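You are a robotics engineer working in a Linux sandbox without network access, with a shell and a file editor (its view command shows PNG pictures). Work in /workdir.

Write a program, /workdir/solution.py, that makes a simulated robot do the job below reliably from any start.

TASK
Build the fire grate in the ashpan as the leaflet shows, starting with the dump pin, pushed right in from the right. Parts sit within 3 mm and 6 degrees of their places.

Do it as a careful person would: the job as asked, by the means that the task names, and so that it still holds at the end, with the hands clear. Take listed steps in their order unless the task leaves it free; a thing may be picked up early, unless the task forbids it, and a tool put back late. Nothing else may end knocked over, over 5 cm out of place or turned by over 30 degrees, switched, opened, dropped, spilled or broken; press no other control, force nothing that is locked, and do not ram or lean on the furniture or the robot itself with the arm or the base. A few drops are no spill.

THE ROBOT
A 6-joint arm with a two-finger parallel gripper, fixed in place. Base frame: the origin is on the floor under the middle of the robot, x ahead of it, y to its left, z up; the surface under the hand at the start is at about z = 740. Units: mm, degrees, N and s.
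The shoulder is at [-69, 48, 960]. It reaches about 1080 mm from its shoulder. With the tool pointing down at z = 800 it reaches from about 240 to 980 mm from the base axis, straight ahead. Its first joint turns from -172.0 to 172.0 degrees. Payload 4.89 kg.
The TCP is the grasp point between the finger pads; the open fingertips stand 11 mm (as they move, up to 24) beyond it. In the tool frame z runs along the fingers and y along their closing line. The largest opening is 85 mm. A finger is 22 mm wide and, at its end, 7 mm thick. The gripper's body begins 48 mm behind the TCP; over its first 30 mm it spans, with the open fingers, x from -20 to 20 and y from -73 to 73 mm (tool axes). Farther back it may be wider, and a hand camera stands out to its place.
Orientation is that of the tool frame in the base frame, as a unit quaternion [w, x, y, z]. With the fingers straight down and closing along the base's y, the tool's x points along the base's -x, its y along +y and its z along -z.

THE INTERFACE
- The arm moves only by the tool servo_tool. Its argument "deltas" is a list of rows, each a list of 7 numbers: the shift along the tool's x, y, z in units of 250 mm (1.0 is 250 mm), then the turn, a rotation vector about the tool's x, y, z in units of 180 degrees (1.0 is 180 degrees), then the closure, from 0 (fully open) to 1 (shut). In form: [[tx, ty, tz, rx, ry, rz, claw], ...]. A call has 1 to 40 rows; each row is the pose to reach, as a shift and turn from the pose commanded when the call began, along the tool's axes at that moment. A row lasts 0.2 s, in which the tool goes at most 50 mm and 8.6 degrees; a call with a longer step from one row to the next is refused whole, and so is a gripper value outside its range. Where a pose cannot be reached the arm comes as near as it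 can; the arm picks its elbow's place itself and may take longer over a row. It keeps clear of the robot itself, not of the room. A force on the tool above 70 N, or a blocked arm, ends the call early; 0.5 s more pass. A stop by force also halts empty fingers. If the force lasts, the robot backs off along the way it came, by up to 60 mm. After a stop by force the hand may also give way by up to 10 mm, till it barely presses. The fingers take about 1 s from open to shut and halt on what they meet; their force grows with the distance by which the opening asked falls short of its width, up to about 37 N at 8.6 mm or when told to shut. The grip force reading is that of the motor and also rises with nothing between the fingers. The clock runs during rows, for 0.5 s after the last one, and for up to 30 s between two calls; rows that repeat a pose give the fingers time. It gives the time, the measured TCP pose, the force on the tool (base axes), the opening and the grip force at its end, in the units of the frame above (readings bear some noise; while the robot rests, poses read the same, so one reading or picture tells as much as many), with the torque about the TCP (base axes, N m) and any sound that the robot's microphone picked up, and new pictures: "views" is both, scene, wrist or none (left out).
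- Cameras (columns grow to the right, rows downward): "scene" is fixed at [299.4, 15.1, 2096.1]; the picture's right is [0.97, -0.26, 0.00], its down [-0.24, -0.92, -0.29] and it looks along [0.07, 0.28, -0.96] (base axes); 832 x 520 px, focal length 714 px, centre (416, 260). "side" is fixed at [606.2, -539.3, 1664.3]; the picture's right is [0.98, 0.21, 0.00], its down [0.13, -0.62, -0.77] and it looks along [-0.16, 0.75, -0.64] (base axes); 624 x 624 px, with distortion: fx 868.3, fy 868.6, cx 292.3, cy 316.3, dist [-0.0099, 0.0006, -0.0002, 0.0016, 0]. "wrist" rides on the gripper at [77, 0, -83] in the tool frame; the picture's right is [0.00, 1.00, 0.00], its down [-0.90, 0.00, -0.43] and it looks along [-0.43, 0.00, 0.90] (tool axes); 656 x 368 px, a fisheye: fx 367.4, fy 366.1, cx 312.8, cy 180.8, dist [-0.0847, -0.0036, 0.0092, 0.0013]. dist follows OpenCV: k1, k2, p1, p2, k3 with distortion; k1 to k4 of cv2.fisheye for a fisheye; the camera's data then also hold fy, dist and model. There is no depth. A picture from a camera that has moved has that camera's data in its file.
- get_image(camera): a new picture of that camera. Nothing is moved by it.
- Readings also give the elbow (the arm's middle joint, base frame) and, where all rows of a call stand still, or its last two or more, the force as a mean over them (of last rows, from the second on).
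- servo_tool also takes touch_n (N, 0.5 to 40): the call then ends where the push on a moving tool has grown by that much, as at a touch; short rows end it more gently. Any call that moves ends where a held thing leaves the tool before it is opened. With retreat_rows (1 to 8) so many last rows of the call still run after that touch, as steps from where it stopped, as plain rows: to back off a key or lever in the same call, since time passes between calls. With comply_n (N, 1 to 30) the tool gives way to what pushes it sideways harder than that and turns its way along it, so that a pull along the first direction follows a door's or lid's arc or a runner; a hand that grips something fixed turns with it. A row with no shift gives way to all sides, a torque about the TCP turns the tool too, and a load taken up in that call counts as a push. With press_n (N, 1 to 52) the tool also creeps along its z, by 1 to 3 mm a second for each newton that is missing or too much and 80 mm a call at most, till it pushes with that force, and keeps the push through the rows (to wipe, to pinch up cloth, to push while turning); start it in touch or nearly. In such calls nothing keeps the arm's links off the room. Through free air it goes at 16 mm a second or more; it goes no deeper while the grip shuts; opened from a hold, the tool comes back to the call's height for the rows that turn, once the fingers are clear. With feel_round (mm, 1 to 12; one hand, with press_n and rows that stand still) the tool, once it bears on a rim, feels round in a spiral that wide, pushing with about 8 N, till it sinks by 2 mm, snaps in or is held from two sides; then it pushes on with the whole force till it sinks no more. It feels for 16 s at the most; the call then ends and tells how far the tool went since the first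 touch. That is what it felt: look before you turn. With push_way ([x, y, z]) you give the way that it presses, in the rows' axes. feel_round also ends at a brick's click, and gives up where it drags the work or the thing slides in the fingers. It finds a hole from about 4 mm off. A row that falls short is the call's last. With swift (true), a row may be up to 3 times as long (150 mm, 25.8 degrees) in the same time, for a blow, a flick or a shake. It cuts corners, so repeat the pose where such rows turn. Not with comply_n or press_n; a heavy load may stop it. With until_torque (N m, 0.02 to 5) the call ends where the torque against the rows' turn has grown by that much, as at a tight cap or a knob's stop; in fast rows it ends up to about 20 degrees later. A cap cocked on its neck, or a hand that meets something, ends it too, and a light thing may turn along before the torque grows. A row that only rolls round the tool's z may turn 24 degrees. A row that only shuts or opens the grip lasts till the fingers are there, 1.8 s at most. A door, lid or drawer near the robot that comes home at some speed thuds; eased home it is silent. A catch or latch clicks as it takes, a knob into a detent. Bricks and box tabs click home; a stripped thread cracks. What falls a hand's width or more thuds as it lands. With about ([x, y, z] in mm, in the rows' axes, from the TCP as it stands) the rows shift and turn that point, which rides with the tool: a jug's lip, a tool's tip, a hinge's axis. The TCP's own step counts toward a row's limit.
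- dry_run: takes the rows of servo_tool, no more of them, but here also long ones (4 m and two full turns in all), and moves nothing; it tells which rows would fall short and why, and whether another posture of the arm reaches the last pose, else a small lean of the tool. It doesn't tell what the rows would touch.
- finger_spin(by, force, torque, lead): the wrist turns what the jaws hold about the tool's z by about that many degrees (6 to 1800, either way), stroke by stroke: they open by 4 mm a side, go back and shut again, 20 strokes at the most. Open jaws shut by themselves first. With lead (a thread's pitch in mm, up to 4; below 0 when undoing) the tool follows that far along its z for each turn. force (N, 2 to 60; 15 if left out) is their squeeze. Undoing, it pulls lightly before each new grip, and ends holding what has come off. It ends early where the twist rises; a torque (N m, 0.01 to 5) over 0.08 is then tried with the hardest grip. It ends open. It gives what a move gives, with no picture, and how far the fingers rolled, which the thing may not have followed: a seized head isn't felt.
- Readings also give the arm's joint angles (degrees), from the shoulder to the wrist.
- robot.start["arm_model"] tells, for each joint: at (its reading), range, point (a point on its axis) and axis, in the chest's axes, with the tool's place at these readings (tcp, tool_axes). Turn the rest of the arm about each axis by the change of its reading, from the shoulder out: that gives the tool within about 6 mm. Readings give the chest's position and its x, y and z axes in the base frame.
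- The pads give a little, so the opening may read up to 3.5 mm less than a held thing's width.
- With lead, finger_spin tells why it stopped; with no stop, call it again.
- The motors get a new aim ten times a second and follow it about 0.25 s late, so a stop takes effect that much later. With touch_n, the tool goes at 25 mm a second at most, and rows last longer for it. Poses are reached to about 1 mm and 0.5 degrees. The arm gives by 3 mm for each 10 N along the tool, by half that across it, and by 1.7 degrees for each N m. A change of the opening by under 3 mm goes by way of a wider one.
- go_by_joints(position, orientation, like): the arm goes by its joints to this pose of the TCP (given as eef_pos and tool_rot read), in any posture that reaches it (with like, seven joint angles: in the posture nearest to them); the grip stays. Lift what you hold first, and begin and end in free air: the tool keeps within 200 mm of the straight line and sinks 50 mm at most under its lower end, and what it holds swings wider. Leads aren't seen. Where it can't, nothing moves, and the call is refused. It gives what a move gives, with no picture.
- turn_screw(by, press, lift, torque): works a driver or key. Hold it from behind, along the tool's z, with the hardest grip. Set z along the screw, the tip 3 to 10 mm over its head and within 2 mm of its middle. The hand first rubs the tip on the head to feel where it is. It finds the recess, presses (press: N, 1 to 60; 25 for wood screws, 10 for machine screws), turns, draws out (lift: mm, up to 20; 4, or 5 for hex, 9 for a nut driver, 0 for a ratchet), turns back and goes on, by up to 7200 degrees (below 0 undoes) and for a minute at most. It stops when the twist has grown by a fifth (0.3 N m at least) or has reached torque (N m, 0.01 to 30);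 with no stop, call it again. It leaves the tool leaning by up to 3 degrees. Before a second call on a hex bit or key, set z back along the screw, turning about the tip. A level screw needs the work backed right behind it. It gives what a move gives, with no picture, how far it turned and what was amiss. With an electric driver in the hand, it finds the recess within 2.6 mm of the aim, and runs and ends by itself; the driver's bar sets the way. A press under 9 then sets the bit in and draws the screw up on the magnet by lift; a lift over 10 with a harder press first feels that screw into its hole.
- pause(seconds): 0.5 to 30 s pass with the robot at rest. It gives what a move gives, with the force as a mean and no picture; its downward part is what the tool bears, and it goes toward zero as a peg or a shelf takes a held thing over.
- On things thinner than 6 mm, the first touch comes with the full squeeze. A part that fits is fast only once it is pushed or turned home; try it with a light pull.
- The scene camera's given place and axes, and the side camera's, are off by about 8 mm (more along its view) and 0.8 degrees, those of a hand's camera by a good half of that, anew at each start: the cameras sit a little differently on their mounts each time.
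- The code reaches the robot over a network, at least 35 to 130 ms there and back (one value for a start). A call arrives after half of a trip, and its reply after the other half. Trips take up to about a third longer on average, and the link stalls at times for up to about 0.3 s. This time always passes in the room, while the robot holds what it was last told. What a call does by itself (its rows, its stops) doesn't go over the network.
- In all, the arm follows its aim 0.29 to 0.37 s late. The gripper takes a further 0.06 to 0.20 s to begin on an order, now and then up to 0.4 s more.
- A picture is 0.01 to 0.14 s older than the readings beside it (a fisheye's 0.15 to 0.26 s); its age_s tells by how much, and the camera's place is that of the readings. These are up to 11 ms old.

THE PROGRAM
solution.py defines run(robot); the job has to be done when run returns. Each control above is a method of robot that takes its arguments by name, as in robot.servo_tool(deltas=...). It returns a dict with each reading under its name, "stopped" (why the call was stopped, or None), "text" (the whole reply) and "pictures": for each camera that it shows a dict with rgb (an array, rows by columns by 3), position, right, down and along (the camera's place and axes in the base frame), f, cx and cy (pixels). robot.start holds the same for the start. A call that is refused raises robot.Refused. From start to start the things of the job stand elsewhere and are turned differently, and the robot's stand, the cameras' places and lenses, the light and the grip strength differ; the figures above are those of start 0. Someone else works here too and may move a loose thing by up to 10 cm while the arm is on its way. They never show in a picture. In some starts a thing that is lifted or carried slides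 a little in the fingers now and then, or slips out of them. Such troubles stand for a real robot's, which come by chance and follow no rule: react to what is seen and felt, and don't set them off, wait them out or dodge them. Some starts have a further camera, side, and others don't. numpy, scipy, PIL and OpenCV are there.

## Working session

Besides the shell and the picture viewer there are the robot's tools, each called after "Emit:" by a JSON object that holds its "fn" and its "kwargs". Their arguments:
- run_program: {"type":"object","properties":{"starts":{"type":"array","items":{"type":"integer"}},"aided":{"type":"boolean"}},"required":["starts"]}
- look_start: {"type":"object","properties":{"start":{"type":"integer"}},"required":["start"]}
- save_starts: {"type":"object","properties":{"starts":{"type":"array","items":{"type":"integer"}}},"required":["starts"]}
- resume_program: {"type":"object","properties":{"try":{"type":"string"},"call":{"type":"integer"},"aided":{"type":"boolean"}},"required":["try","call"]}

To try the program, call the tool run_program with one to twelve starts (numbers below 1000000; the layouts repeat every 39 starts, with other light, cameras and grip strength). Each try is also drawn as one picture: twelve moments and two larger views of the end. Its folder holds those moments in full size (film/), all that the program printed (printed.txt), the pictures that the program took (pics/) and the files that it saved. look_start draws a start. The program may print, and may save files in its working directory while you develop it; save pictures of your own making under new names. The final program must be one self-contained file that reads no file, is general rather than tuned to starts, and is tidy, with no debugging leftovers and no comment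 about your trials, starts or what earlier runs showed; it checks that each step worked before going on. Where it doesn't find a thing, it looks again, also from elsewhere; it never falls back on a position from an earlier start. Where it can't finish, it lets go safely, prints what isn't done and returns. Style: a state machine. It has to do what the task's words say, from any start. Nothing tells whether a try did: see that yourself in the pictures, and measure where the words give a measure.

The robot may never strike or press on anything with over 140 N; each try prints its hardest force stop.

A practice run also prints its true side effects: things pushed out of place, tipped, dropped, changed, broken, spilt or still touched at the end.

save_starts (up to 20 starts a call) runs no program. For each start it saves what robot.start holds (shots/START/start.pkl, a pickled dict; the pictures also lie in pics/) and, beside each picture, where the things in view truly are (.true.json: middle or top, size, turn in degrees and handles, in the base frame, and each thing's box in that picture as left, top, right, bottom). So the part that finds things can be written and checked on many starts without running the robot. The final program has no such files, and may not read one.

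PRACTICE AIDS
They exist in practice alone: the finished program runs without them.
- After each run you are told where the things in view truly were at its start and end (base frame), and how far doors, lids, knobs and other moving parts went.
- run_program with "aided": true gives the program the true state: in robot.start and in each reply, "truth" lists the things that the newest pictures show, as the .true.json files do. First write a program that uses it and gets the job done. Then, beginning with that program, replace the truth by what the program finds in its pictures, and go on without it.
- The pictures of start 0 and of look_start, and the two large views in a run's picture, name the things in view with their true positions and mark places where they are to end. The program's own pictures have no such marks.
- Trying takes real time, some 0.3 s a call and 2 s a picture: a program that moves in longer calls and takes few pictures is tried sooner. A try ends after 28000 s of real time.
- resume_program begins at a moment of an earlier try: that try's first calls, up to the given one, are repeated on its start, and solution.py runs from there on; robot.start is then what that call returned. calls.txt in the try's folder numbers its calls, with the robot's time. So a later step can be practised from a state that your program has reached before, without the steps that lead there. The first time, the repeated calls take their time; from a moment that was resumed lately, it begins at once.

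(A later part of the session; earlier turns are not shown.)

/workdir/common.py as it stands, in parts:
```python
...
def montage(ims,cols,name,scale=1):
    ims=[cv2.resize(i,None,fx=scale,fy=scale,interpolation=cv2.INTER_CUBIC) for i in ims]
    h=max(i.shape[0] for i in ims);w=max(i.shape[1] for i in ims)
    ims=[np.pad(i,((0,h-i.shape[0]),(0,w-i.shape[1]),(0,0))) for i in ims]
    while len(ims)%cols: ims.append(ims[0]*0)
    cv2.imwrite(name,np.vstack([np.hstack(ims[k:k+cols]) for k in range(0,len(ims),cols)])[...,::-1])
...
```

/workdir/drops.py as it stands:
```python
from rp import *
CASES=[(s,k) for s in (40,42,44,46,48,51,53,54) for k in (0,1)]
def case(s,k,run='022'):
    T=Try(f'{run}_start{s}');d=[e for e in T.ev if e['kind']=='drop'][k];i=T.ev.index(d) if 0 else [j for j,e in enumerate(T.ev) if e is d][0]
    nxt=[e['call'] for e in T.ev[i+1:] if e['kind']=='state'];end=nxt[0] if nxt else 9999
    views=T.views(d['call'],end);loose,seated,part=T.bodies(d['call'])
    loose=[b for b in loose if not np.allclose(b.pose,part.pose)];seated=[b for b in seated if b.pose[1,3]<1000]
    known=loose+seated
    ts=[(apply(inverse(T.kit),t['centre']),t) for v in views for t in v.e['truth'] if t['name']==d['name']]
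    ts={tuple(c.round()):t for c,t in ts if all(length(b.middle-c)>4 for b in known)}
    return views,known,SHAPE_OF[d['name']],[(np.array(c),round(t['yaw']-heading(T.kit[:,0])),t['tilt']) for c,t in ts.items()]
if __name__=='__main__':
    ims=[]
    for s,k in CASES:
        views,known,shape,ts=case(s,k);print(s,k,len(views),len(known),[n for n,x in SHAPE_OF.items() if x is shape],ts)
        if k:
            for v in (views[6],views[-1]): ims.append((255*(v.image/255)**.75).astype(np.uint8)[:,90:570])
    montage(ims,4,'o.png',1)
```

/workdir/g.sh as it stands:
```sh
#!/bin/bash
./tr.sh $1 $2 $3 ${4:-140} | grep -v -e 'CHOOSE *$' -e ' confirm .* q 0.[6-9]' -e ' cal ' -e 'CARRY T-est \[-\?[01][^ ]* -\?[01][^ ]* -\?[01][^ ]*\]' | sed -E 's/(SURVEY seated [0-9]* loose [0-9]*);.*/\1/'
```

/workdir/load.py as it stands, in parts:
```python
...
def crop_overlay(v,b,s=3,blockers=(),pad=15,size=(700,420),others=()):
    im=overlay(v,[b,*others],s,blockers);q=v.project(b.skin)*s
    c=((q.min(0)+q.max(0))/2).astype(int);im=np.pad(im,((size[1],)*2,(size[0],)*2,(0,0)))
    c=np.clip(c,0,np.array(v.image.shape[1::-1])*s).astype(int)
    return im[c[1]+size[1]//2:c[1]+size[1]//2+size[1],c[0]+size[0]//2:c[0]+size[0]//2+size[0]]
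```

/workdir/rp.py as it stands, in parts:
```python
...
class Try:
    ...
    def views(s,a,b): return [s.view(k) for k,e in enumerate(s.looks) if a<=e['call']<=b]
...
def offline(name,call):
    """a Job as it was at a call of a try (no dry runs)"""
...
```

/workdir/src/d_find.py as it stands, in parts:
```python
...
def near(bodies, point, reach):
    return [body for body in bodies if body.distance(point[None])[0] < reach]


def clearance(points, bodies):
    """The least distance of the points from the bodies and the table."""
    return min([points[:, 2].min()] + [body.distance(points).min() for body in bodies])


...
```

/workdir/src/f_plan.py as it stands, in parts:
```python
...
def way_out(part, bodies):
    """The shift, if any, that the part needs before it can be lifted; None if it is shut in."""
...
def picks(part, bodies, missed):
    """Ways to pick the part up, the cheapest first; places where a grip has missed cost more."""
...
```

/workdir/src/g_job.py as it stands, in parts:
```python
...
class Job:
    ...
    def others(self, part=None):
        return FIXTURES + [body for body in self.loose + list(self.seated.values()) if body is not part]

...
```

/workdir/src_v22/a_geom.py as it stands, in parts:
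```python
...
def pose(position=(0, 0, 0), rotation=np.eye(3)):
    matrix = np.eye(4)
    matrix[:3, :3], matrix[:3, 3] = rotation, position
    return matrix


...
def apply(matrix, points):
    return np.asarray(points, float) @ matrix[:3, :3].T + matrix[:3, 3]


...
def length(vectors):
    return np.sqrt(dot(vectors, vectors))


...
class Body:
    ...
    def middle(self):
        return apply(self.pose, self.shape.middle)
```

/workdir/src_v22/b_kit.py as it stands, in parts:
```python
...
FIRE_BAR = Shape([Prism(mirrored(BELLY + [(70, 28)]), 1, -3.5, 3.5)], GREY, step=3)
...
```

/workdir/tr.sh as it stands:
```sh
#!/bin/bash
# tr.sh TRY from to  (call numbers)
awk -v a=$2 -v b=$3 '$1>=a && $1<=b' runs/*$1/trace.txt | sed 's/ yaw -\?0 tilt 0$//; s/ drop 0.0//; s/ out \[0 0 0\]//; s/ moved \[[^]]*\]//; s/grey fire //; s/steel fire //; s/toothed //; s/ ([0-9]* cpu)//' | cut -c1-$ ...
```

```bash
cd /workdir && cat src/f_plan.py
```

```text
# ---------------------------------------------------------------------------------- planning

HALF_TURN = pose(rotation=turn(Z, 180))
PIN_RUN = 141.0
# A part that lies flat is laid on the posts of the pin's cradle, its lower edge over their
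# notches. There the fingers take it by its upper edge, from the front or from the back.
CRADLE = np.array([170.0, -105.0, 22.0])
CRADLE_SIDES = [pose(CRADLE), pose(CRADLE) @ HALF_TURN]
HEEL_PLACE, PINCH_TIPS, PINCH_TILT = np.array([0, 4.5, 0]), np.array([0, -0.5, 5.6]), 55.0
PINCH_ROOM = Body(Shape([box((-75, 75), (-30, 30), (-22, 38)), box((-30, 30), (-110, 105), (-22, 78))]), pose(CRADLE))
HEELS = {FIRE_BAR: 6.0, SIDE_BAR: 6.0, BEARER: 0.0}
# Where along its length, and how deep, the fingers may take each part that stands upright.
OFFSETS = {PIN: (14, -45, -60, -30, -80, -100), BEARER: range(-54, 55, 12), DAMPER: (0,), ARCH: (0, -56, 56),
           FIRE_BAR: range(-72, 73, 9), SIDE_BAR: range(-72, 73, 9)}
DEPTHS = {PIN: (14,), BEARER: (19, 13, 7), DAMPER: (14.5,), FIRE_BAR: (16, 9, 6), SIDE_BAR: (16, 8), ARCH: (14,)}
# How far above its seat a part may be let go.
DROPS = {FIRE_BAR: 11, DAMPER: 16}


@dataclass(eq=False)
class Seat:
    """The place of a part in the finished grate."""
    name: str
    shape: Shape
    pose: np.ndarray

    @property
    def poses(self):
        return [self.pose] + [self.pose @ HALF_TURN] * (self.shape not in (PIN, DAMPER))

    def holds(self, part):
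        middle = pose(self.shape.middle)
        gaps = [twist_between(place @ middle, part.pose @ middle) for place in self.poses]
        return part.shape is self.shape and any(length(gap[:3]) < 2.7 and length(gap[3:]) < 5.5 for gap in gaps)

    def obstacles(self, parts):
        """Those of the parts that lie where this one, or the hand that brings it, has to go."""
        if self.shape is PIN:
            room = Body(Shape([box((-72, 80), (-49, -41), (22, 200)), box((62, 230), (-62, -28), (16, 200))]))
        else:
            room = Body(Shape([box(*zip(self.shape.low + 1, self.shape.high - 1))]), self.pose)
        return [part for part in parts if room.distance(part.skin).min() < 0]


SEATS = [Seat("the dump pin", PIN, pose(HOLE)),
         Seat("the front bearer", BEARER, pose((0, -SLOT_Y, 30))),
         Seat("the back bearer", BEARER, pose((0, SLOT_Y, 30))),
         Seat("the damper", DAMPER, pose((0, -79.4, 8))),
         *[Seat(f"the fire bar in notch {k + 1}", FIRE_BAR, pose((NOTCH_X[k], 0, 40), turn(Z, 90)))
           for k in (1, 3, 6, 2, 5, 4)],
         Seat("the left side bar", SIDE_BAR, pose((NOTCH_X[0], 0, 40), turn(Z, 90))),
         Seat("the right side bar", SIDE_BAR, pose((NOTCH_X[7], 0, 40), turn(Z, 90))),
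         Seat("the fire arch", ARCH, pose((0, 50.1, 57.6)))]


@dataclass
class Transfer:
    """How a part is picked up, and where it is put."""
    part: Body
    pick: np.ndarray
    grip: np.ndarray
    width: float
    opening: float
    way_out: np.ndarray
    cost: float
    goal: np.ndarray = None
    drop: float = 0.0
    seat: Seat = None
    dragged: bool = False
    sequel: tuple = ()
    release: float = 6.0

    @property
    def approach(self):
        return self.pick @ pose(-45 * Z)

    @property
    def place(self):
        """The part's pose from which it goes straight to its goal."""
        return shifted(self.goal, PIN_RUN * X * (self.seat is SEATS[0]))

    @property
    def lever(self):
        """How far from its balance point the part is gripped."""
        return abs(apply(self.grip, fingertip(self.width) * Z)[0]) * (self.part.shape is not PIN)


def unrolled(part):
    """The part; the round pin is first rolled so that its z points up."""
    if part.shape is PIN:
        along = part.pose[:3, 0]
        across = unit(np.cross(Z, along))
        part.pose = pose(part.pose[:3, 3], np.c_[along, across, np.cross(along, across)])
    return part


def hand_gap(tool, opening, bodies):
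    """The least distance of the hand from the bodies; none if it would touch the table."""
    hand = Body(hand_shape(round(opening)), tool)
    points = hand.skin
    gaps = [hand.distance(body.skin).min() if body.shape.colour else body.distance(points).min()
            for body in bodies if not body.shape.colour or near([body], tool[:3, 3], 110)]
    return min(gaps + [np.inf]) if points[:, 2].min() > 0.5 else 0.0


def way_out(part, bodies):
    """The shift, if any, that the part needs before it can be lifted; None if it is shut in."""
    points, others = part.skin, near(bodies, part.middle, 200)
    limit = min(clearance(points, others), 0) - 1.5
    for slide, slope in [(0, 0), *itertools.product((30, -30, 70, -70, 110, -110, 140, -140), (0, 1))]:
        shift = part.pose[:3, 0] * (1, 1, slope) * slide + Z * bool(slide)
        steps = [shift * share for share in (0.2, 0.4, 0.6, 0.8)] + [shift + Z * z for z in (4, 10, 18, 28, 45)]
        if all(clearance(points + step, others) > limit for step in steps):
            return shift
    return None


def holds(part):
    """Ways to grip the part from its upper side: the tool's pose in its frame, a width, a cost."""
    shape, up = part.shape, upper_side(part)
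    across, skin = np.cross(X, up), shape.skin
    for offset in OFFSETS[shape]:
        beneath = skin[abs(skin[:, 0] - offset) < 11]
        if not len(beneath) or np.ptp(beneath[:, 0]) < 7:
            continue
        top, bottom = (beneath @ up).max(), (beneath @ up).min()
        askew = 0.35 * abs(offset) * (shape is not PIN or offset < 0)
        leans = (0, 14, -14, 28, -28) if askew < 4 else -np.sign(offset) * np.arange(0, 41 if askew > 18 else 1, 20)
        depths = DEPTHS[shape] if up[2] else (min(top - bottom - 1.2, 16), 4)
        for depth, lean in itertools.product((5.5,) if shape is PIN and offset < 0 else depths, leans):
            gripped = beneath[beneath @ up > top - depth] @ across
            slant, width = np.sin(np.radians(lean)), np.ptp(gripped)
            height = top - depth + 11 * abs(slant)
            centre = (offset + 12 * slant) * X + (gripped.min() + width / 2) * across + height * up
            for side in (1, -1):
                tips = pose(centre, np.c_[side * X, side * across, -up] @ turn(Y, side * lean))
                cost = askew + 0.6 * abs(lean) + 2 * max(16 - top + height, 0) + 2 * (side * offset > 0)
                yield tips @ pose(-fingertip(width) * Z), width, cost


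def slanted_holds(part):
    """Ways to grip the damper's knob from the front, or its tab from the back, standing or lying."""
    for way, width, corner in ((1, 14, (0, -3, 55)), (-1, 24, (0, -6, 56))) if part.shape is DAMPER else ():
        for lean, side in itertools.product((45, 30, 60), (1, -1)):
            rotation = turn(X, way * lean) @ upright(90 * side)
            tips = pose(corner - 11 * way * side * rotation[:, 0], rotation)
            if (part.pose @ tips)[2, 2] < -0.45:
                yield tips @ pose(-fingertip(width) * Z), width, 40 + 0.3 * abs(lean - 45)


def picks(part, bodies, missed):
    """Ways to pick the part up, the cheapest first; places where a grip has missed cost more."""
    shift, waiting = way_out(part, bodies), []
    ways = sorted([*holds(part), *slanted_holds(part)], key=lambda hold: hold[2])
    for grip, width, cost in ways if shift is not None else []:
        pick = part.pose @ grip
        again = 40 * sum(length(pick[:3, 3] - place) < 10 for place in missed)
        for spare, penalty in ((14, 0), (8, 8), (4, 25)):
            gap = min(hand_gap(pick @ pose(-back * Z), width + spare, bodies) for back in (0, 20))
            if gap > 0.3:
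                total = cost + again + penalty + 10 * max(2.5 - gap, 0)
                waiting.append(Transfer(part, pick, grip, width, width + spare, shift, total))
            if gap > 2.5:
                break
        waiting.sort(key=lambda transfer: transfer.cost)
        while waiting and waiting[0].cost <= cost:
            yield waiting.pop(0)
    yield from waiting


def awkwardness(part, bodies, missed):
    """A measure that is least for the part that is easiest to take."""
    return 100 * (upper_side(part)[2] <= 0) + next((pick.cost for pick in picks(part, bodies, missed)), 999)


def pinches(part, bodies):
    """Ways to grip a part that lies on the cradle by its top edge, so that it turns up."""
    for cradle, side in itertools.product(CRADLE_SIDES if part.shape in HEELS else [], (1, -1)):
        place, heel = inverse(cradle) @ part.pose, HEELS[part.shape]
        off = apply(place, heel * Z) - HEEL_PLACE
        if (abs(off) < (12, 5, 9)).all() and abs(place[0, 0]) > 0.995 and place[1, 2] < -0.7:
            width, opening = part.shape.high[1] - part.shape.low[1], 17 + part.shape.high[2] - heel
            tips = pose(PINCH_TIPS + X * off[0], turn(X, PINCH_TILT) @ upright(90 - 90 * side))
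            pick = cradle @ tips @ pose(-fingertip(width) * Z)
            grip = pose((heel + 8 + fingertip(width)) * Z, upright(90 - 90 * side * np.sign(place[0, 0])))
            if min(hand_gap(pick @ pose(-back * Z), opening, bodies) for back in (0, 20, 45)) > 0.3:
                yield Transfer(part, pick, grip, width, opening, np.zeros(3), 0)


def seatings(transfer, seat, bodies):
    """The transfer, ending in the seat; where the fingers have no room, it is let go just above it."""
    def has_room(goal, drop):
        tool = shifted(goal, drop * Z + 4 * X * (seat.shape is PIN)) @ transfer.grip
        return hand_gap(tool, transfer.width + 5, bodies) > 0.3

    most = DROPS.get(seat.shape, 0)
    for goal in seat.poses:
        if has_room(goal, most):
            drop = next(drop for drop in range(most + 1) if has_room(goal, drop))
            yield replace(transfer, goal=goal, drop=drop, seat=seat)


def cradlings(transfer, bodies):
    """The transfer, ending flat on the cradle's posts, with the pinch that is to follow."""
    shape, side = transfer.part.shape, upper_side(transfer.part)[1]
    rotation = np.c_[side * X, side * Z, -Y]
    for cradle in CRADLE_SIDES:
        laid = Body(shape, cradle @ pose(HEEL_PLACE - rotation @ (0, -side * shape.high[1], HEELS[shape]), rotation))
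        if hand_gap(laid.pose @ transfer.grip, transfer.width + 10, bodies) > 0.3 and clearance(laid.skin, bodies) > -1:
            for pinch in pinches(laid, bodies):
                yield replace(transfer, goal=laid.pose, sequel=(shifted(pinch.approach, 60 * Z), pinch.pick))


def draggings(transfer, bodies):
    """The transfer, ending on the table a short straight way off, with no lift and no turn."""
    part, points = transfer.part, transfer.part.skin
    others = near(bodies, part.middle, 300)
    limit = min(clearance(points, others), 0) - 1.5
    grip, width, _ = min(holds(part), key=lambda hold: hold[2])
    shifts = itertools.product((0, 30, -30, 70, -70, 110, -110, 170, -170), (0, 20, -20, 45, -45))
    for along, across in sorted(shifts, key=length):
        shift = turn(Z, heading(part.pose[:, 0])) @ (along, across, 1.5)
        down = shift - Z * (1.5 + points[:, 2].min())
        if (min(body.distance(points + down).min() for body in others) > 8
                and hand_gap(shifted(part.pose, down) @ grip, width + 14, others) > 5
                and all(clearance(points + share * shift, others) > limit
                        and hand_gap(shifted(transfer.pick, share * shift), transfer.opening, others) > 0.3
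                        for share in (0.2, 0.4, 0.6, 0.8, 1))):
            yield replace(transfer, way_out=shift, goal=shifted(part.pose, down), dragged=True)


def parkings(transfer, bodies, roll=0):
    """The transfer, ending on a free piece of the table, with the side up that faces the hand.

    With a roll, the part is set down so far over that it falls on its next side.
    """
    shape, up = transfer.part.shape, max((Z, -Z, Y, -Y), key=lambda side: -transfer.grip[:3, 2] @ side)
    level = np.array([X, np.cross(up, X), up]) @ turn(X, -roll * (up[1] or 1))
    release = 42 if roll and up[1] else transfer.release
    spots = sorted(lattice((-440, -330), (240, -170), 40), key=lambda spot: length(spot - transfer.part.middle[:2]))
    for spot, yaw in itertools.product(spots, (0, 45, -45) if shape is PIN else (0, 90, 180, 270)):
        points = (shape.skin - shape.middle) @ (turn(Z, yaw) @ level).T
        place = np.r_[spot, -points[:, 2].min()]
        if min(body.distance(points[::5] + place).min() for body in bodies + [PINCH_ROOM]) > 32 + roll:
            goal = pose(place, turn(Z, yaw) @ level) @ pose(-shape.middle)
            if not roll or hand_gap(goal @ transfer.grip, transfer.width + release, bodies) > 1:
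                yield replace(transfer, goal=goal, release=release)


def some_parkings(transfer, bodies, roll=0):
    """The nearest parkings, and a few that lie farther off."""
    endings = parkings(transfer, bodies, roll)
    return itertools.chain(itertools.islice(endings, 12), itertools.islice(endings, 0, 56, 7))


def transfers(part, seat, bodies, missed):
    """All ways to bring the part nearer to the seat, or out of the way if there is none; best first."""
    shape, up = part.shape, upper_side(part)
    for transfer in pinches(part, bodies):
        yield from some_parkings(transfer, bodies)
    options, spare_options = itertools.tee(picks(part, bodies, missed))
    for transfer in options if seat else []:
        from_above = transfer.grip[2, 2] < -0.45
        if from_above and transfer.lever < 46 and (shape is not PIN or transfer.width > 10):
            yield from seatings(transfer, seat, bodies)
        elif up[1] and transfer.lever < 30 and shape in HEELS:
            yield from (replace(ending, cost=ending.cost + 60) for ending in cradlings(transfer, bodies))
        elif (up[2] < 0 or up[1] and shape is ARCH) and (transfer.lever < 30 or up[2] and shape is ARCH):
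            roll = 35 if shape is not ARCH else 56 if up[2] else 65
            yield from (replace(ending, cost=ending.cost + 60) for ending in some_parkings(transfer, bodies, roll))
    for transfer in spare_options if shape is not DAMPER or up[1] else []:
        drags = draggings(transfer, bodies) if transfer.lever > 46 else []
        endings = itertools.chain(drags, some_parkings(transfer, bodies))
        yield from (replace(ending, cost=ending.cost + 100 + 10 * (not ending.dragged)) for ending in endings)
```

```bash
cd /workdir && ./g.sh 028_start94 0 2000 150 | tail -90 | cut -c1-170
```

```text
40 49s SURVEY seated 0 loose 13
48 97s inspect dump pin q 0.90 [144.1 -8.4 7.9][0 -2 66] T-est [0.8 1 0.3] yaw -1 tilt 2
53 97s LOCATE grip [-30 0 21.5][180 0 180] w 6.0 op 20.0 cost 144 goal [180.7 -269.3 8][0 0 45]
73 131s feel 6 [160.4 -289.9 28.1][-180 0 -135] F [-0.4 -0.4 1.2] op 6.1 STOP 
81 139s inspect dump pin q 0.83 [181 -269 8.2][0 -2 45] T-est [1.3 1.5 0.1] yaw 0 tilt 2
82 139s LOCATE grip [14 0 18.1][180 0 180] w 16.0 op 30.0 cost 4 goal [63.3 -45 27][0 0 0]
93 161s DROPPED dump pin [203.3 -46.7 102][0 0 0]
93 161s SETBACK carry dropped on purpose
135 213s SURVEY seated 0 loose 13
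141 230s inspect dump pin q 0.82 [207.5 -46.5 8.4][0 -2 0] T-est [2.1 -0.1 -0.1] yaw -0 tilt 2
143 230s LOCATE grip [14 0 18.1][180 0 0] w 16.0 op 30.0 cost 6 goal [63.3 -45 27][0 0 0]
153 248s CARRY T-est [2 -0.1 -0.5] yaw 0 tilt 1
162 273s feel 10 [92.9 -44.4 45][-180 0 -180] F [6.5 -1 1.7] op 0.0 
176 291s inspect bearer q 0.62 [185 30 5.6][0 0 0] T-est [0.5 0 0.4]
177 291s LOCATE grip [-6 0 31][180 0 0] w 6.0 op 20.0 cost 2 goal [0 -45 30][0 0 0]
193 319s feel 4 [-0.3 -44.5 93][-180 10 0] F [0.1 0.5 -1.7] op 6.2 STOP 
209 337s inspect bearer q 0.61 [184.9 74.2 5.9][-2 0 0] T-est [0.6 0.6 0.2]
210 337s LOCATE grip [-30 0 37][180 0 0] w 6.0 op 20.0 cost 16 goal [0 45 30][0 0 0]
226 366s feel 4 [-23.1 45.7 103][-180 10 0] F [-1.8 -0.4 -0.8] op 6.2 STOP 
242 384s inspect red damper q 0.78 [184.6 120.5 5.4][0 0 0] T-est [0.7 0.2 0.6]
243 384s LOCATE grip [0 -5.5 75.6][180 0 0] w 14.0 op 28.0 cost 3 goal [0 -79.4 8][0 0 0]
259 413s feel 3 [-1.8 -83.8 126.7][180 0 0] F [0.1 -0.7 1.1] op 13.9 STOP 
275 433s inspect bar q 0.89 [-220 -34.7 9.8][0 0 90] T-est [-0.5 -0.2 0.2]
276 433s LOCATE grip [0 0 36][180 0 180] w 7.0 op 21.0 cost 0 goal [-31 0 40][0 0 90]
287 454s DROPPED bar [-56.1 -3 95.4][0 0 90]
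287 454s SETBACK carry dropped on purpose
329 505s SURVEY seated 4 loose 9
335 518s inspect bar q 0.98 [-139.9 -173.4 0][0 0 89] T-est [0 -0.1 0]
337 518s LOCATE grip [0 0 36][180 0 180] w 7.0 op 21.0 cost 0 goal [-31 0 40][0 0 90]
369 567s inspect bar q 0.88 [-315.9 -136.7 0][0 0 175] T-est [0 -0.7 0]
370 567s LOCATE grip [0 0 36][180 0 0] w 7.0 op 21.0 cost 0 goal [-6.2 0 40][0 0 90]
401 611s inspect bar q 0.91 [-138.7 125.9 0][0 0 148] T-est [0.4 0.4 0] yaw -1 tilt 0
402 611s LOCATE grip [0 0 36][180 0 0] w 7.0 op 21.0 cost 0 goal [31 0 40][0 0 90]
432 655s inspect bar q 0.90 [-56.6 -4.2 57.7][1 0 90] T-est [-0.1 0.3 0.3]
433 655s LOCATE grip [0 0 43][180 0 0] w 7.0 op 21.0 cost 14 goal [-18.6 0 40][0 0 90] drop 10.0
457 689s inspect bar q 0.70 [-18.2 -1.8 44.4][-3 6 92] T-est [0.8 0.7 0.7] yaw 0 tilt 8
457 689s SETBACK check the fire bar in notch 3 is not in its place
500 744s SURVEY seated 7 loose 6
507 765s inspect bar q 0.79 [-17.6 -1.9 45][-4 6 92] T-est [0.5 0.8 0.1] yaw 0 tilt 8
508 765s LOCATE grip [-45 0 46][180 0 0] w 7.0 op 21.0 cost 47 goal [-18.6 0 40][0 0 90] drop 7.0
544 820s inspect bar q 0.85 [-388.7 17.9 0][0 0 41] T-est [-0.7 0.2 0]
547 820s LOCATE grip [0 0 43][180 0 180] w 7.0 op 21.0 cost 14 goal [18.6 0 40][0 0 90] drop 10.0
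579 874s inspect bar q 0.85 [-270.9 119.2 0][0 0 59] T-est [-0.5 0 0]
581 874s LOCATE grip [0 0 43][180 0 0] w 7.0 op 21.0 cost 14 goal [6.2 0 40][0 0 -90] drop 10.0
590 896s DROPPED bar [-37.3 11.4 91.4][0 0 -66]
590 896s SETBACK carry dropped on purpose
632 947s SURVEY seated 9 loose 4
632 947s SETBACK choose no part can be gripped for the fire bar in notch 5
674 1023s SURVEY seated 9 loose 4
674 1023s SETBACK choose no part can be gripped for the fire bar in notch 5
716 1086s SURVEY seated 9 loose 4
716 1086s SETBACK choose no part can be gripped for the fire bar in notch 5
758 1149s SURVEY seated 9 loose 4
758 1149s SETBACK choose no part can be gripped for the fire bar in notch 5
800 1212s SURVEY seated 9 loose 4
800 1212s SETBACK choose no part can be gripped for the fire bar in notch 5
842 1276s SURVEY seated 9 loose 4
842 1276s SETBACK choose no part can be gripped for the fire bar in notch 5
```

```bash
cd /workdir && cat src/b_kit.py | cut -c1-140; cat rp.py
```

```text
# ----------------------------------------------------------------------------------- the kit

# The tint of each colour is log(red / green) and log(blue / green), less those of the table.
# Brown counts as red.
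GREEN, WOOD, GREY, BRASS, RED = range(5)
TINTS = np.float32([(0, 0), (0.42, -0.16), (0.18, 0.15), (0.38, -0.45), (0.58, -0.15)])

RIM = 58.0
SLOT_Y = 45.0
HOLE = np.array([63.3, -SLOT_Y, 27.0])
NOTCH_X = 12.4 * (np.arange(8) - 3.5)
RACK_X, RACK_Y, RAIL_TOP = np.arange(-340.0, -129.0, 30.0), -35.0, 23.0


def notches(places, width, mouth, floor, top):
    """The corners of a top edge with chamfered notches, from right to left."""
    half = [(mouth / 2, top), (width / 2, top - 3), (width / 2, floor)]
    return [(place + u, v) for place in sorted(places, reverse=True) for u, v in mirrored(half)]


def ashpan_shape():
    side = ([(-77.5, 8), (77.5, 8), (77.5, RIM)] + notches([SLOT_Y], 6.7, 11, 30, RIM)
            + notches([-SLOT_Y], 6.7, 11, 18, RIM) + [(-77.5, RIM)])
    prisms = [box((-52, 52), (-71.5, 71.5), (8, 11)), box((-52, 52), (71.5, 77.5), (8, RIM)),
              box((-52, 52), (-77.5, -71.5), (8, 17)), box((-52, 52), (-77.5, -71.5), (41.5, RIM))]
    for k in (-1, 1):
        prisms += [Prism(side, 0, k * 52, k * 58),
                   box((k * 27.2, k * 52), (-77.5, -71.5), (17, 41.5)),
                   box((k * 58, k * 62), (-57, -33), (10.4, 56)),
                   box((k * 58, k * 71), (38.2, 62), (11, 57.6)),
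                   Prism(circle((k * 64, 50), 2.9, 12), 2, 57.6, 70),
                   box((k * 29, k * 42), (-84.6, -81.4), (8, 49.3)),
                   box((k * 35.6, k * 42), (-81.4, -77.5), (8, 49.3))]
    return Shape(prisms, GREY)


def wooden_shapes():
    rail = ([(-355, 6), (-115, 6), (-115, RAIL_TOP)] + notches(RACK_X, 8.4, 11, 16, RAIL_TOP)
            + [(-355, RAIL_TOP)])
    post = [(-117, 5), (-93, 5), (-93, 22)] + notches([-105], 8, 13, 15, 22) + [(-117, 22)]
    lugs = [box((x - 5, x + 5), (y + k * slot / 2, y + k * (slot / 2 + 5)), (5.8, 16))
            for x in (159, 211) for y, slot in ((30, 7), (75, 7), (120, 4)) for k in (-1, 1)]
    return [Shape([box((-76, 76), (-94, 86), (0, 7.8))], WOOD),
            Shape([box((-357, -113), (-95, 25), (0, 5.8)), Prism(rail, 1, -83, -77),
                   Prism(rail, 1, 7, 13)], WOOD),
            Shape([box((135, 235), (13, 137), (0, 5.8)), *lugs], WOOD),
            Shape([box((112, 228), (-119, -91), (0, 4.8)), Prism(post, 0, 119, 125),
                   Prism(post, 0, 215, 221)], WOOD)]


ASHPAN = Body(ashpan_shape())
BOARDS = [Body(shape) for shape in wooden_shapes()]
LEAFLET = Body(Shape([Prism([(-103, 0), (103, 0), (103, 272), (60, 272)], 0, -216, 216)]), pose((0, 282, 0)))
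TABLE = Body(Shape([box((-580, 900), (-408, 385), (-50, 0))]))
# The walls, and the larger things of the kit next to this one.
ROOM = Body(Shape([box((-900, -590), (-900, 900), (0, 900)), box((-900, 900), (395, 900), (0, 900)),
                   box((415, 900), (170, 395), (0, 280)), box((420, 900), (-110, 170), (0, 90))]))
FIXTURES = [ASHPAN, *BOARDS, LEAFLET, ROOM]

# Every part has its length along x and its thickness along y, and stands on z = 0.
BELLY = [(30, 0), (40, 6), (64.5, 6), (70, 11.5)]
FIRE_BAR = Shape([Prism(mirrored(BELLY + [(70, 28)]), 1, -3.5, 3.5)], GREY, step=3)
SIDE_BAR = Shape([Prism(mirrored(BELLY + [(70, 28), (61.5, 37)]), 1, -3.5, 3.5)], RED, step=3)
BEARER = Shape([Prism([(-57.4, 2), (-55.4, 0), (55.4, 0), (57.4, 2), (57.4, 26)]
                      + notches(NOTCH_X, 8.4, 11, 16, 26) + [(-57.4, 26)], 1, -3, 3)], GREY, step=3)
DAMPER = Shape([Prism(mirrored([(32.5, 0), (34.8, 2.5), (34.8, 47), (12, 47), (12, 66)]), 1, -1.5, 1.5),
                Prism(circle((0, 55), 7), 1, -12.5, -6.5), Prism(circle((0, 55), 3), 1, -6.5, -1.5)],
               RED, BRASS, step=3)
ARCH = Shape([Prism(mirrored([(0, 39.2), (15, 38.3), (30, 35.3), (44, 30), (48.5, 26.6), (51.6, 22),
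                              (51.6, 1.6), (71, 1.6), (71, 0), (50, 0), (50, 21.5), (47.3, 25.5),
                              (43.2, 28.6), (29.6, 33.8), (14.8, 36.7), (0, 37.6)]), 1, -17, 17)],
             GREY, holes=[((x, 0, 1.6), Z, 3.4) for x in (-64, 64)], step=3)
# The pin's origin is on its axis, where the shaft meets the head; its tip lies at x = -133.
PIN = Shape([Prism(circle((0, 0), 3, 12), 0, -133, 0), Prism(circle((0, 0), 8, 24), 0, 0, 18)],
            GREY, BRASS, step=2)


def fingertip(opening):
    """How far the fingertips stand beyond the TCP."""
    return float(np.interp(opening, (0, 17, 34, 50, 68, 85), (24, 24.1, 23.1, 20.8, 16.8, 11)))


@lru_cache(maxsize=None)
def hand_shape(opening, margin=0.0):
    """The gripper and its camera in the tool's frame; the first two prisms are the pads."""
    half, tip = opening / 2, fingertip(opening)
    pieces = [(11, half, half + 7.5, tip - 38, tip), (8, half + 7, half + 13, tip - 38, tip - 12),
              (20, half, half + 15, tip - 62, tip - 37), (15, half, half + 33, tip - 65, tip - 44),
              (20, 0, max(half + 33, 63), -105, tip - 62), (38, 0, 38, -150, -72), (50, 0, 50, -300, -150)]
    prisms = [box((-x - margin, x + margin), (k * (inner - margin), k * (outer + margin)), (back, front + margin))
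              for x, inner, outer, back, front in pieces for k in (-1, 1)]
    if not margin:
        prisms += [box((55, 102), (-22, 22), (-122, -68)), box((-68, -35), (-35, 35), (-160, -90))]
    return Shape(prisms, step=5)


"""replay helpers: events of a try"""
from load import *
import json
from PIL import Image
class Try:
    def __init__(s,name):
        s.dir=sorted(glob.glob(f'/workdir/runs/*{name}'))[-1];s.ev=ld(s.dir+'/events.pkl')
        s.looks=[e for e in s.ev if e['kind']=='look'];s.states=[e for e in s.ev if e['kind']=='state']
        s.files=sorted(glob.glob(s.dir+'/pics/*_wrist.png'),key=lambda f:int(os.path.basename(f).split('_')[0]))[1:]
        s.kit,s.mount=s.states[-1]['kit'],s.states[-1]['mount']
    def state(s,call): return [e for e in s.states if e['call']<call][-1]
    def view(s,k):
        e=s.looks[k];f=s.files[k];c=json.load(open(f[:-3]+'json'));c=c.get('camera',c) if isinstance(c.get('camera'),dict) else c
        v=View(dict(c,rgb=np.array(Image.open(f).convert('RGB'))),e['tint'],e['opening']);v.tool=e['tool'];v.place(inverse(s.kit)@v.tool,s.mount);v.e=e
        return v
    def views(s,a,b): return [s.view(k) for k,e in enumerate(s.looks) if a<=e['call']<=b]
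    def bodies(s,call):
        st=s.state(call);LEAFLET.pose=st['leaflet'];mk=lambda l:[Body(SHAPE_OF[n],p) for n,p in l or []]
        return mk(st['loose']),mk(st['seated']),(mk(st['part']) or [None])[0]
def rect(v,axis,val,ur,vr,s=4,gamma=.7):
    U,V=np.meshgrid(np.arange(ur[0],ur[1],1/s),np.arange(vr[1],vr[0],-1/s));W=U*0+val
    P=np.stack({'z':(U,V,W),'y':(U,W,V),'x':(W,U,V)}[axis],-1)
    uv=v.project(P);im=cv2.remap(v.image,uv[...,0],uv[...,1],cv2.INTER_CUBIC)
    im=(255*(np.clip(im,0,255)/255.)**gamma).astype(np.uint8)
    for u in range(int(np.ceil(ur[0]/10))*10,ur[1],10):
        if u%20==0: cv2.putText(im,str(u),(int((u-ur[0])*s)-8,12),0,.4,(0,0,255),1)
        for w in range(int(np.ceil(vr[0]/10))*10,vr[1],10):
            cv2.drawMarker(im,(int(round((u-ur[0])*s)),int(round((vr[1]-w)*s))),(255,255,0),0,4)
            if w%20==0: cv2.putText(im,str(w),(0,int((vr[1]-w)*s)+4),0,.4,(0,0,255),1)
    return im
class R:
    def __init__(s,st): s.start=st
def offline(name,call):
    """a Job as it was at a call of a try (no dry runs)"""
    exec(open('/workdir/src/g_job.py').read(),globals()) if 'Job' not in globals() else 0
    T=Try(name);s=int(name.split('start')[1]);job=Job(R(start(s%39)));job.arm.kit,job.arm.mount=T.kit,T.mount
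    job.loose,seated,part=T.bodies(call);job.seated={seat:b for seat in SEATS for b in seated if np.allclose(b.pose,seat.pose)}
    job.part=next((b for b in job.loose if part is not None and np.allclose(b.pose,part.pose)),part)
    tool=inverse(T.kit)@[e for e in T.looks if e['call']<=call][-1]['tool']
    for t in (pose((0,-100,200),upright(270)),tool):
        j=job.arm.solve(t,-10);job.arm.joints=j if j is not None else job.arm.joints
    job.arm.reading=job.arm.command=T.kit@tool
    return T,job
```

```bash
cd /workdir && cat > t_94.py <<'E'
from rp import *
from t_d0 import desc
E
sed -n 1,25p t_d0.py | cut -c1-160; grep -n "def crop_overlay" -A14 load.py; grep -n "def montage" -A8 common.py
```

```text
from drops import *
def desc(b): return '%s%s'%(b.middle.round().astype(int),Rotation.from_matrix(b.pose[:3,:3]).as_euler('xyz',degrees=True).round().astype(int))
if __name__=='__main__':
  for s,k in CASES[int(sys.argv[1])::2]:
    views,known,shape,ts=case(s,k);t0=time.time()
    f=find_parts(views,[shape]*len(ts),[],FIXTURES+known)
    print(s,k,[c for c,_,_ in ts],[desc(b) for b in f],'%.0fs'%(time.time()-t0),flush=True)
22:def crop_overlay(v,b,s=3,blockers=(),pad=15,size=(700,420),others=()):
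23-    im=overlay(v,[b,*others],s,blockers);q=v.project(b.skin)*s
24-    c=((q.min(0)+q.max(0))/2).astype(int);im=np.pad(im,((size[1],)*2,(size[0],)*2,(0,0)))
25-    c=np.clip(c,0,np.array(v.image.shape[1::-1])*s).astype(int)
26-    return im[c[1]+size[1]//2:c[1]+size[1]//2+size[1],c[0]+size[0]//2:c[0]+size[0]//2+size[0]]
28:def montage(ims,cols,name,scale=1):
29-    ims=[cv2.resize(i,None,fx=scale,fy=scale,interpolation=cv2.INTER_CUBIC) for i in ims]
30-    h=max(i.shape[0] for i in ims);w=max(i.shape[1] for i in ims)
31-    ims=[np.pad(i,((0,h-i.shape[0]),(0,w-i.shape[1]),(0,0))) for i in ims]
32-    while len(ims)%cols: ims.append(ims[0]*0)
33-    cv2.imwrite(name,np.vstack([np.hstack(ims[k:k+cols]) for k in range(0,len(ims),cols)])[...,::-1])
34-def ld(f): return pickle.load(open(f,'rb'))
```

```bash
cd /workdir && cat > t_94.py <<'E'
from rp import *
def desc(b): return '%s%s'%(b.middle.round(1),Rotation.from_matrix(b.pose[:3,:3]).as_euler('xyz',degrees=True).round().astype(int))
T,job=offline('028_start94',640)
for b in job.loose: print(desc(b), b.shape is FIRE_BAR)
part=[b for b in job.loose if b.shape is FIRE_BAR][0]
print('way_out',way_out(part,job.others(part)), 'clear',clearance(part.skin,near(job.others(part),part.middle,200)))
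print('picks',len(list(picks(part,job.others(part),[]))))
vs=T.views(592,632)
print(len(vs))
ims=[crop_overlay(v,part,3,size=(600,400)) for v in vs if length(v.e['tool'][:3,3]-apply(T.kit,part.middle))<260]
montage(ims[:6],3,'/workdir/m.png',0.8)
E
python3 t_94.py
```

```text
[-279.7  -34.8   29.2][ 0  0 90] False
[-190.1  -34.6   28.7][ 0  0 90] False
[ -55.4 -218.    20.2][  0   0 107] False
[-48.6   9.2  62.8][-54  -3  91] True
way_out [0. 0. 0.] clear -0.1904374732778703
picks 0
13
```

View /workdir/m.png

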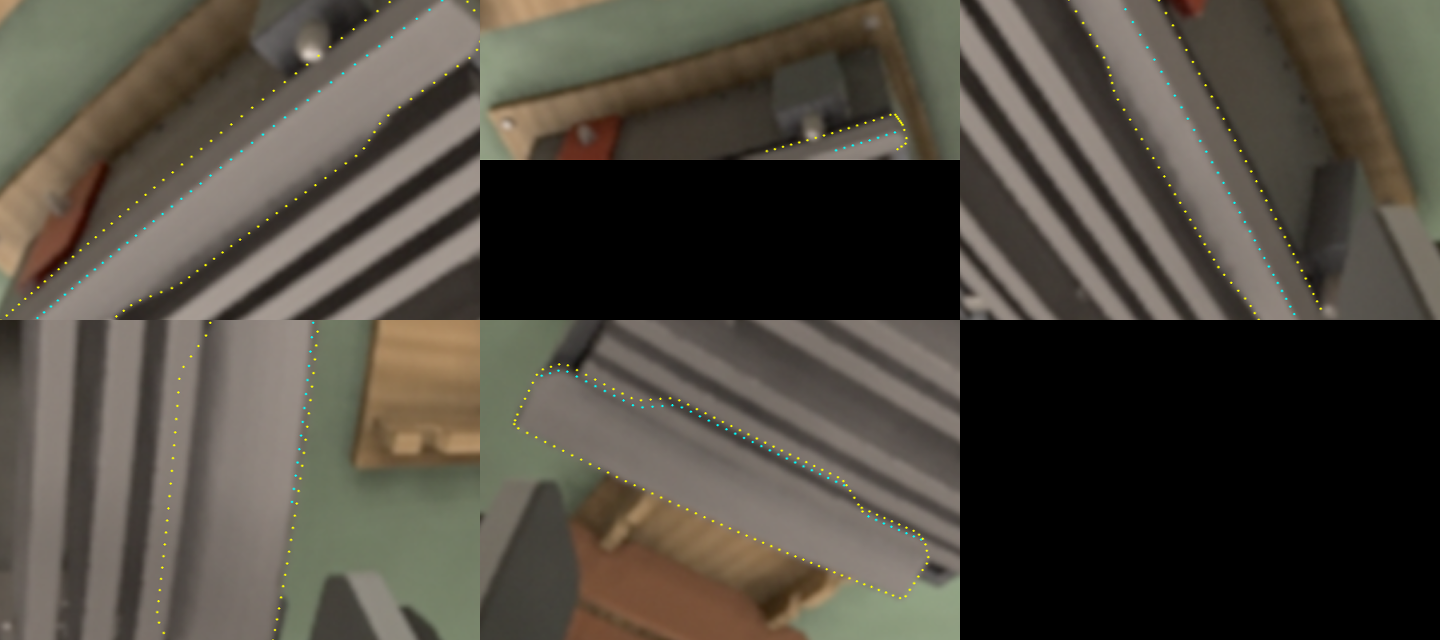

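```bash
cd /workdir && for s in 92 93; do echo == $s; ./g.sh 028_start$s 0 2000 150 | grep -B3 -A3 -E 'SETBACK|DROPPED' | grep -v '^--' | cut -c1-135; done
```

```text
== 92
102 174s feel 4 [0.4 -45.8 92.1][-180 10 0] F [-0.7 0.1 0.2] op 5.9 STOP 
119 199s inspect bearer q 0.63 [185.2 74.9 5.4][0 0 0] T-est [-0.1 0.2 0.6]
121 199s LOCATE grip [30 0 37][180 0 180] w 6.0 op 20.0 cost 16 goal [0 45 30][0 0 0]
128 216s DROPPED bearer [23.8 50.3 90.6][0 0 0]
128 216s SETBACK carry dropped on purpose
170 270s SURVEY seated 2 loose 11
177 302s inspect bearer q 0.40 [11.9 59.5 39.1][-95 26 166] T-est [-0.4 -0.6 0.9] yaw -1 tilt 90
181 302s LOCATE grip [-30 -22.6 13][-90 0 0] w 26.0 op 40.0 cost 153 goal [-140 -217 3][-90 0 -180]
191 325s CARRY T-est [1.2 -0.5 6.1] yaw 0 tilt 88
195 332s feel 6 [-109.8 -230.1 23.9][180 0 180] F [0.4 0.5 0.9] op 25.8 STOP 
203 340s inspect bearer q 0.72 [-138.7 -217.6 2.2][-75 0 -180] T-est [-0.2 -0.2 -2.7] yaw -0 tilt 90
203 340s SETBACK locate the part cannot be gripped
245 394s SURVEY seated 2 loose 11
245 394s SETBACK choose no part can be gripped for the back bearer
287 457s SURVEY seated 2 loose 11
293 493s inspect bearer q 0.82 [-139.3 -217.2 3][-90 0 -180] T-est [0.4 -0.1 0] yaw -0 tilt 90
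295 493s LOCATE grip [6 -21.8 13][90 0 180] w 26.0 op 40.0 cost 84 goal [170 -100.5 25][-90 0 -180]
401 653s inspect red damper q 0.62 [-0.6 -78.8 7.9][1 0 0] T-est [0.3 -0.1 0.1]
407 660s inspect bar q 0.88 [-250 -34.9 9.6][0 0 90] T-est [0.2 0.5 0.4]
408 660s LOCATE grip [0 0 36][180 0 180] w 7.0 op 21.0 cost 0 goal [-31 0 40][0 0 90]
420 683s DROPPED bar [-55.6 -4.5 95][0 0 90]
420 683s SETBACK carry dropped on purpose
462 735s SURVEY seated 4 loose 9
468 757s inspect bar q 0.78 [-42.5 -14.7 60.5][-90 -1 -89] T-est [0.7 -0.3 0.5] yaw 89 tilt 90
469 757s LOCATE grip [0 -23 14][-90 0 0] w 28.0 op 42.0 cost 84 goal [170 -94.5 25.5][-90 0 -180]
573 919s LOCATE grip [0 0 43][180 0 0] w 7.0 op 21.0 cost 14 goal [-18.6 0 40][0 0 90] drop 10.0
596 955s inspect bar q 0.88 [-92.1 61.5 0][0 0 83] T-est [0 0.9 0]
597 955s LOCATE grip [27 0 43][180 0 180] w 7.0 op 21.0 cost 23 goal [18.6 0 40][0 0 90] drop 10.0
612 986s DROPPED bar [19 -0.1 94.1][0 0 90]
612 986s SETBACK carry dropped on purpose
654 1038s SURVEY seated 8 loose 5
654 1038s SETBACK choose no part can be gripped for the fire bar in notch 6
696 1115s SURVEY seated 8 loose 5
696 1115s SETBACK choose no part can be gripped for the fire bar in notch 6
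738 1180s SURVEY seated 9 loose 4
744 1194s inspect bar q 0.72 [169.6 -95.3 14.9][-57 0 -180] T-est [0.7 0.4 0.4] yaw -0 tilt 59
750 1194s LOCATE grip [0 0 38][180 0 180] w 7.0 op 39.0 cost 0 goal [-60 -270 0][0 0 180]
== 93
71 136s feel 10 [92.8 -45.2 44.9][-180 1 180] F [1.8 0.4 0.8] op 0.1 STOP 
84 149s inspect bearer q 0.77 [184.9 30.2 6][0 0 0] T-est [-0.3 0.2 0]
86 149s LOCATE grip [6 0 31][180 0 180] w 6.0 op 20.0 cost 2 goal [0 -45 30][0 0 0]
96 169s DROPPED bearer [23.9 -34.5 94.1][0 0 0]
96 169s SETBACK carry dropped on purpose
138 222s SURVEY seated 1 loose 12
144 242s inspect bearer q 0.80 [13.1 -33.6 37.8][0 28 179] T-est [0 -0.4 -0.3] yaw -0 tilt 28
147 242s LOCATE grip [6 0 31][180 0 180] w 6.0 op 20.0 cost 2 goal [0 -45 30][0 0 180]
268 434s LOCATE grip [0 0 36][180 0 180] w 7.0 op 21.0 cost 0 goal [-6.2 0 40][0 0 90]
294 478s inspect bar q 1.01 [-87.8 -131.9 0][0 0 84] T-est [-0.6 -0.4 0]
295 478s LOCATE grip [0 0 36][180 0 180] w 7.0 op 21.0 cost 0 goal [31 0 40][0 0 90]
307 501s DROPPED bar [-13.7 -49.7 94.1][0 0 88]
307 501s SETBACK carry dropped on purpose
349 552s SURVEY seated 6 loose 7
355 566s inspect bar q 0.81 [-46.9 -185.6 0][0 0 95] T-est [-0.5 -0.5 0] yaw -1 tilt 0
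357 566s LOCATE grip [0 0 36][180 0 180] w 7.0 op 21.0 cost 0 goal [31 0 40][0 0 90]
388 620s inspect bar q 0.84 [-384.2 -3.6 0][0 0 98] T-est [0.2 0 0] yaw -1 tilt 0
390 620s LOCATE grip [36 0 43][180 0 180] w 7.0 op 21.0 cost 27 goal [-18.6 0 40][0 0 90] drop 10.0
410 660s inspect bar q 0.78 [-18.4 -0.3 46.9][1 0 90] T-est [-0.2 0.3 1.1]
410 660s SETBACK check the fire bar in notch 3 is not in its place
453 715s SURVEY seated 7 loose 6
460 748s inspect bar q 0.92 [-18.3 -0.5 47.4][0 0 90] T-est [-0.2 0.5 0.6]
462 748s LOCATE grip [36 0 46][180 0 0] w 7.0 op 21.0 cost 43 goal [-18.6 0 40][0 0 90] drop 7.0
482 781s inspect bar q 0.92 [-18.3 0.3 45.5][0 1 90] T-est [-0.1 0.7 0.5] yaw -0 tilt 3
482 781s SETBACK check the fire bar in notch 3 is not in its place
525 835s SURVEY seated 7 loose 6
532 859s inspect bar q 0.86 [-18 1.9 46][0 2 91] T-est [-0.3 -0.9 0] yaw -1 tilt 3
538 859s LOCATE grip [76.1 0 48.4][180 -20 180] w 7.0 op 21.0 cost 180 goal [-100 -230 0][0 0 90]
545 884s move [-50.9 -3.2 180.8][-180 -19 -90] F [0.6 -0.9 0.3] op 0.0 STOP stopped in row 6: the force on the tool passed its limit at
545 884s SETBACK carry the hand met something
587 933s SURVEY seated 7 loose 5
594 976s inspect bar q 0.89 [-13.9 -3 67.5][-49 0 101] T-est [0.3 0.6 0.4] yaw 0 tilt 48
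599 976s LOCATE grip [-67 -25.6 17][-90 0 -20] w 22.0 op 36.0 cost 176 goal [-140 -176 3.5][-90 0 -180]
609 1000s move [-9.3 -88.5 129.7][-144 -21 100] F [0.1 -0.5 1.1] op 0.1 STOP stopped in row 5: the held thing left the tool; the comman
609 1000s SETBACK carry the part has slipped out
651 1054s SURVEY seated 7 loose 6
657 1084s inspect bar q 0.92 [-18 -50.1 52.7][21 -17 -96] T-est [-0.9 -0.2 -0.3] yaw 7 tilt 26
659 1084s LOCATE grip [27 0 43][180 0 0] w 7.0 op 21.0 cost 25 goal [-18.6 0 40][0 0 -90] drop 10.0
683 1125s inspect bar q 0.83 [-105.2 22.2 0][0 0 115] T-est [-0.1 1.1 1] yaw 0 tilt 1
685 1125s LOCATE grip [18 0 43][180 0 0] w 7.0 op 21.0 cost 22 out [-12.6 27.2 1] goal [18.6 0 40][0 0 90] drop 10.0
696 1150s DROPPED bar [18.9 1.3 93.7][0 0 90]
696 1150s SETBACK carry dropped on purpose
739 1206s SURVEY seated 9 loose 4
745 1220s inspect bar q 0.86 [-124.1 -19.4 33.7][81 -22 13] T-est [0 0.5 0.3] yaw 77 tilt 85
746 1220s LOCATE grip [0 21.2 14][90 0 0] w 28.0 op 42.0 cost 80 goal [170 -94.5 25.5][90 0 0]
```

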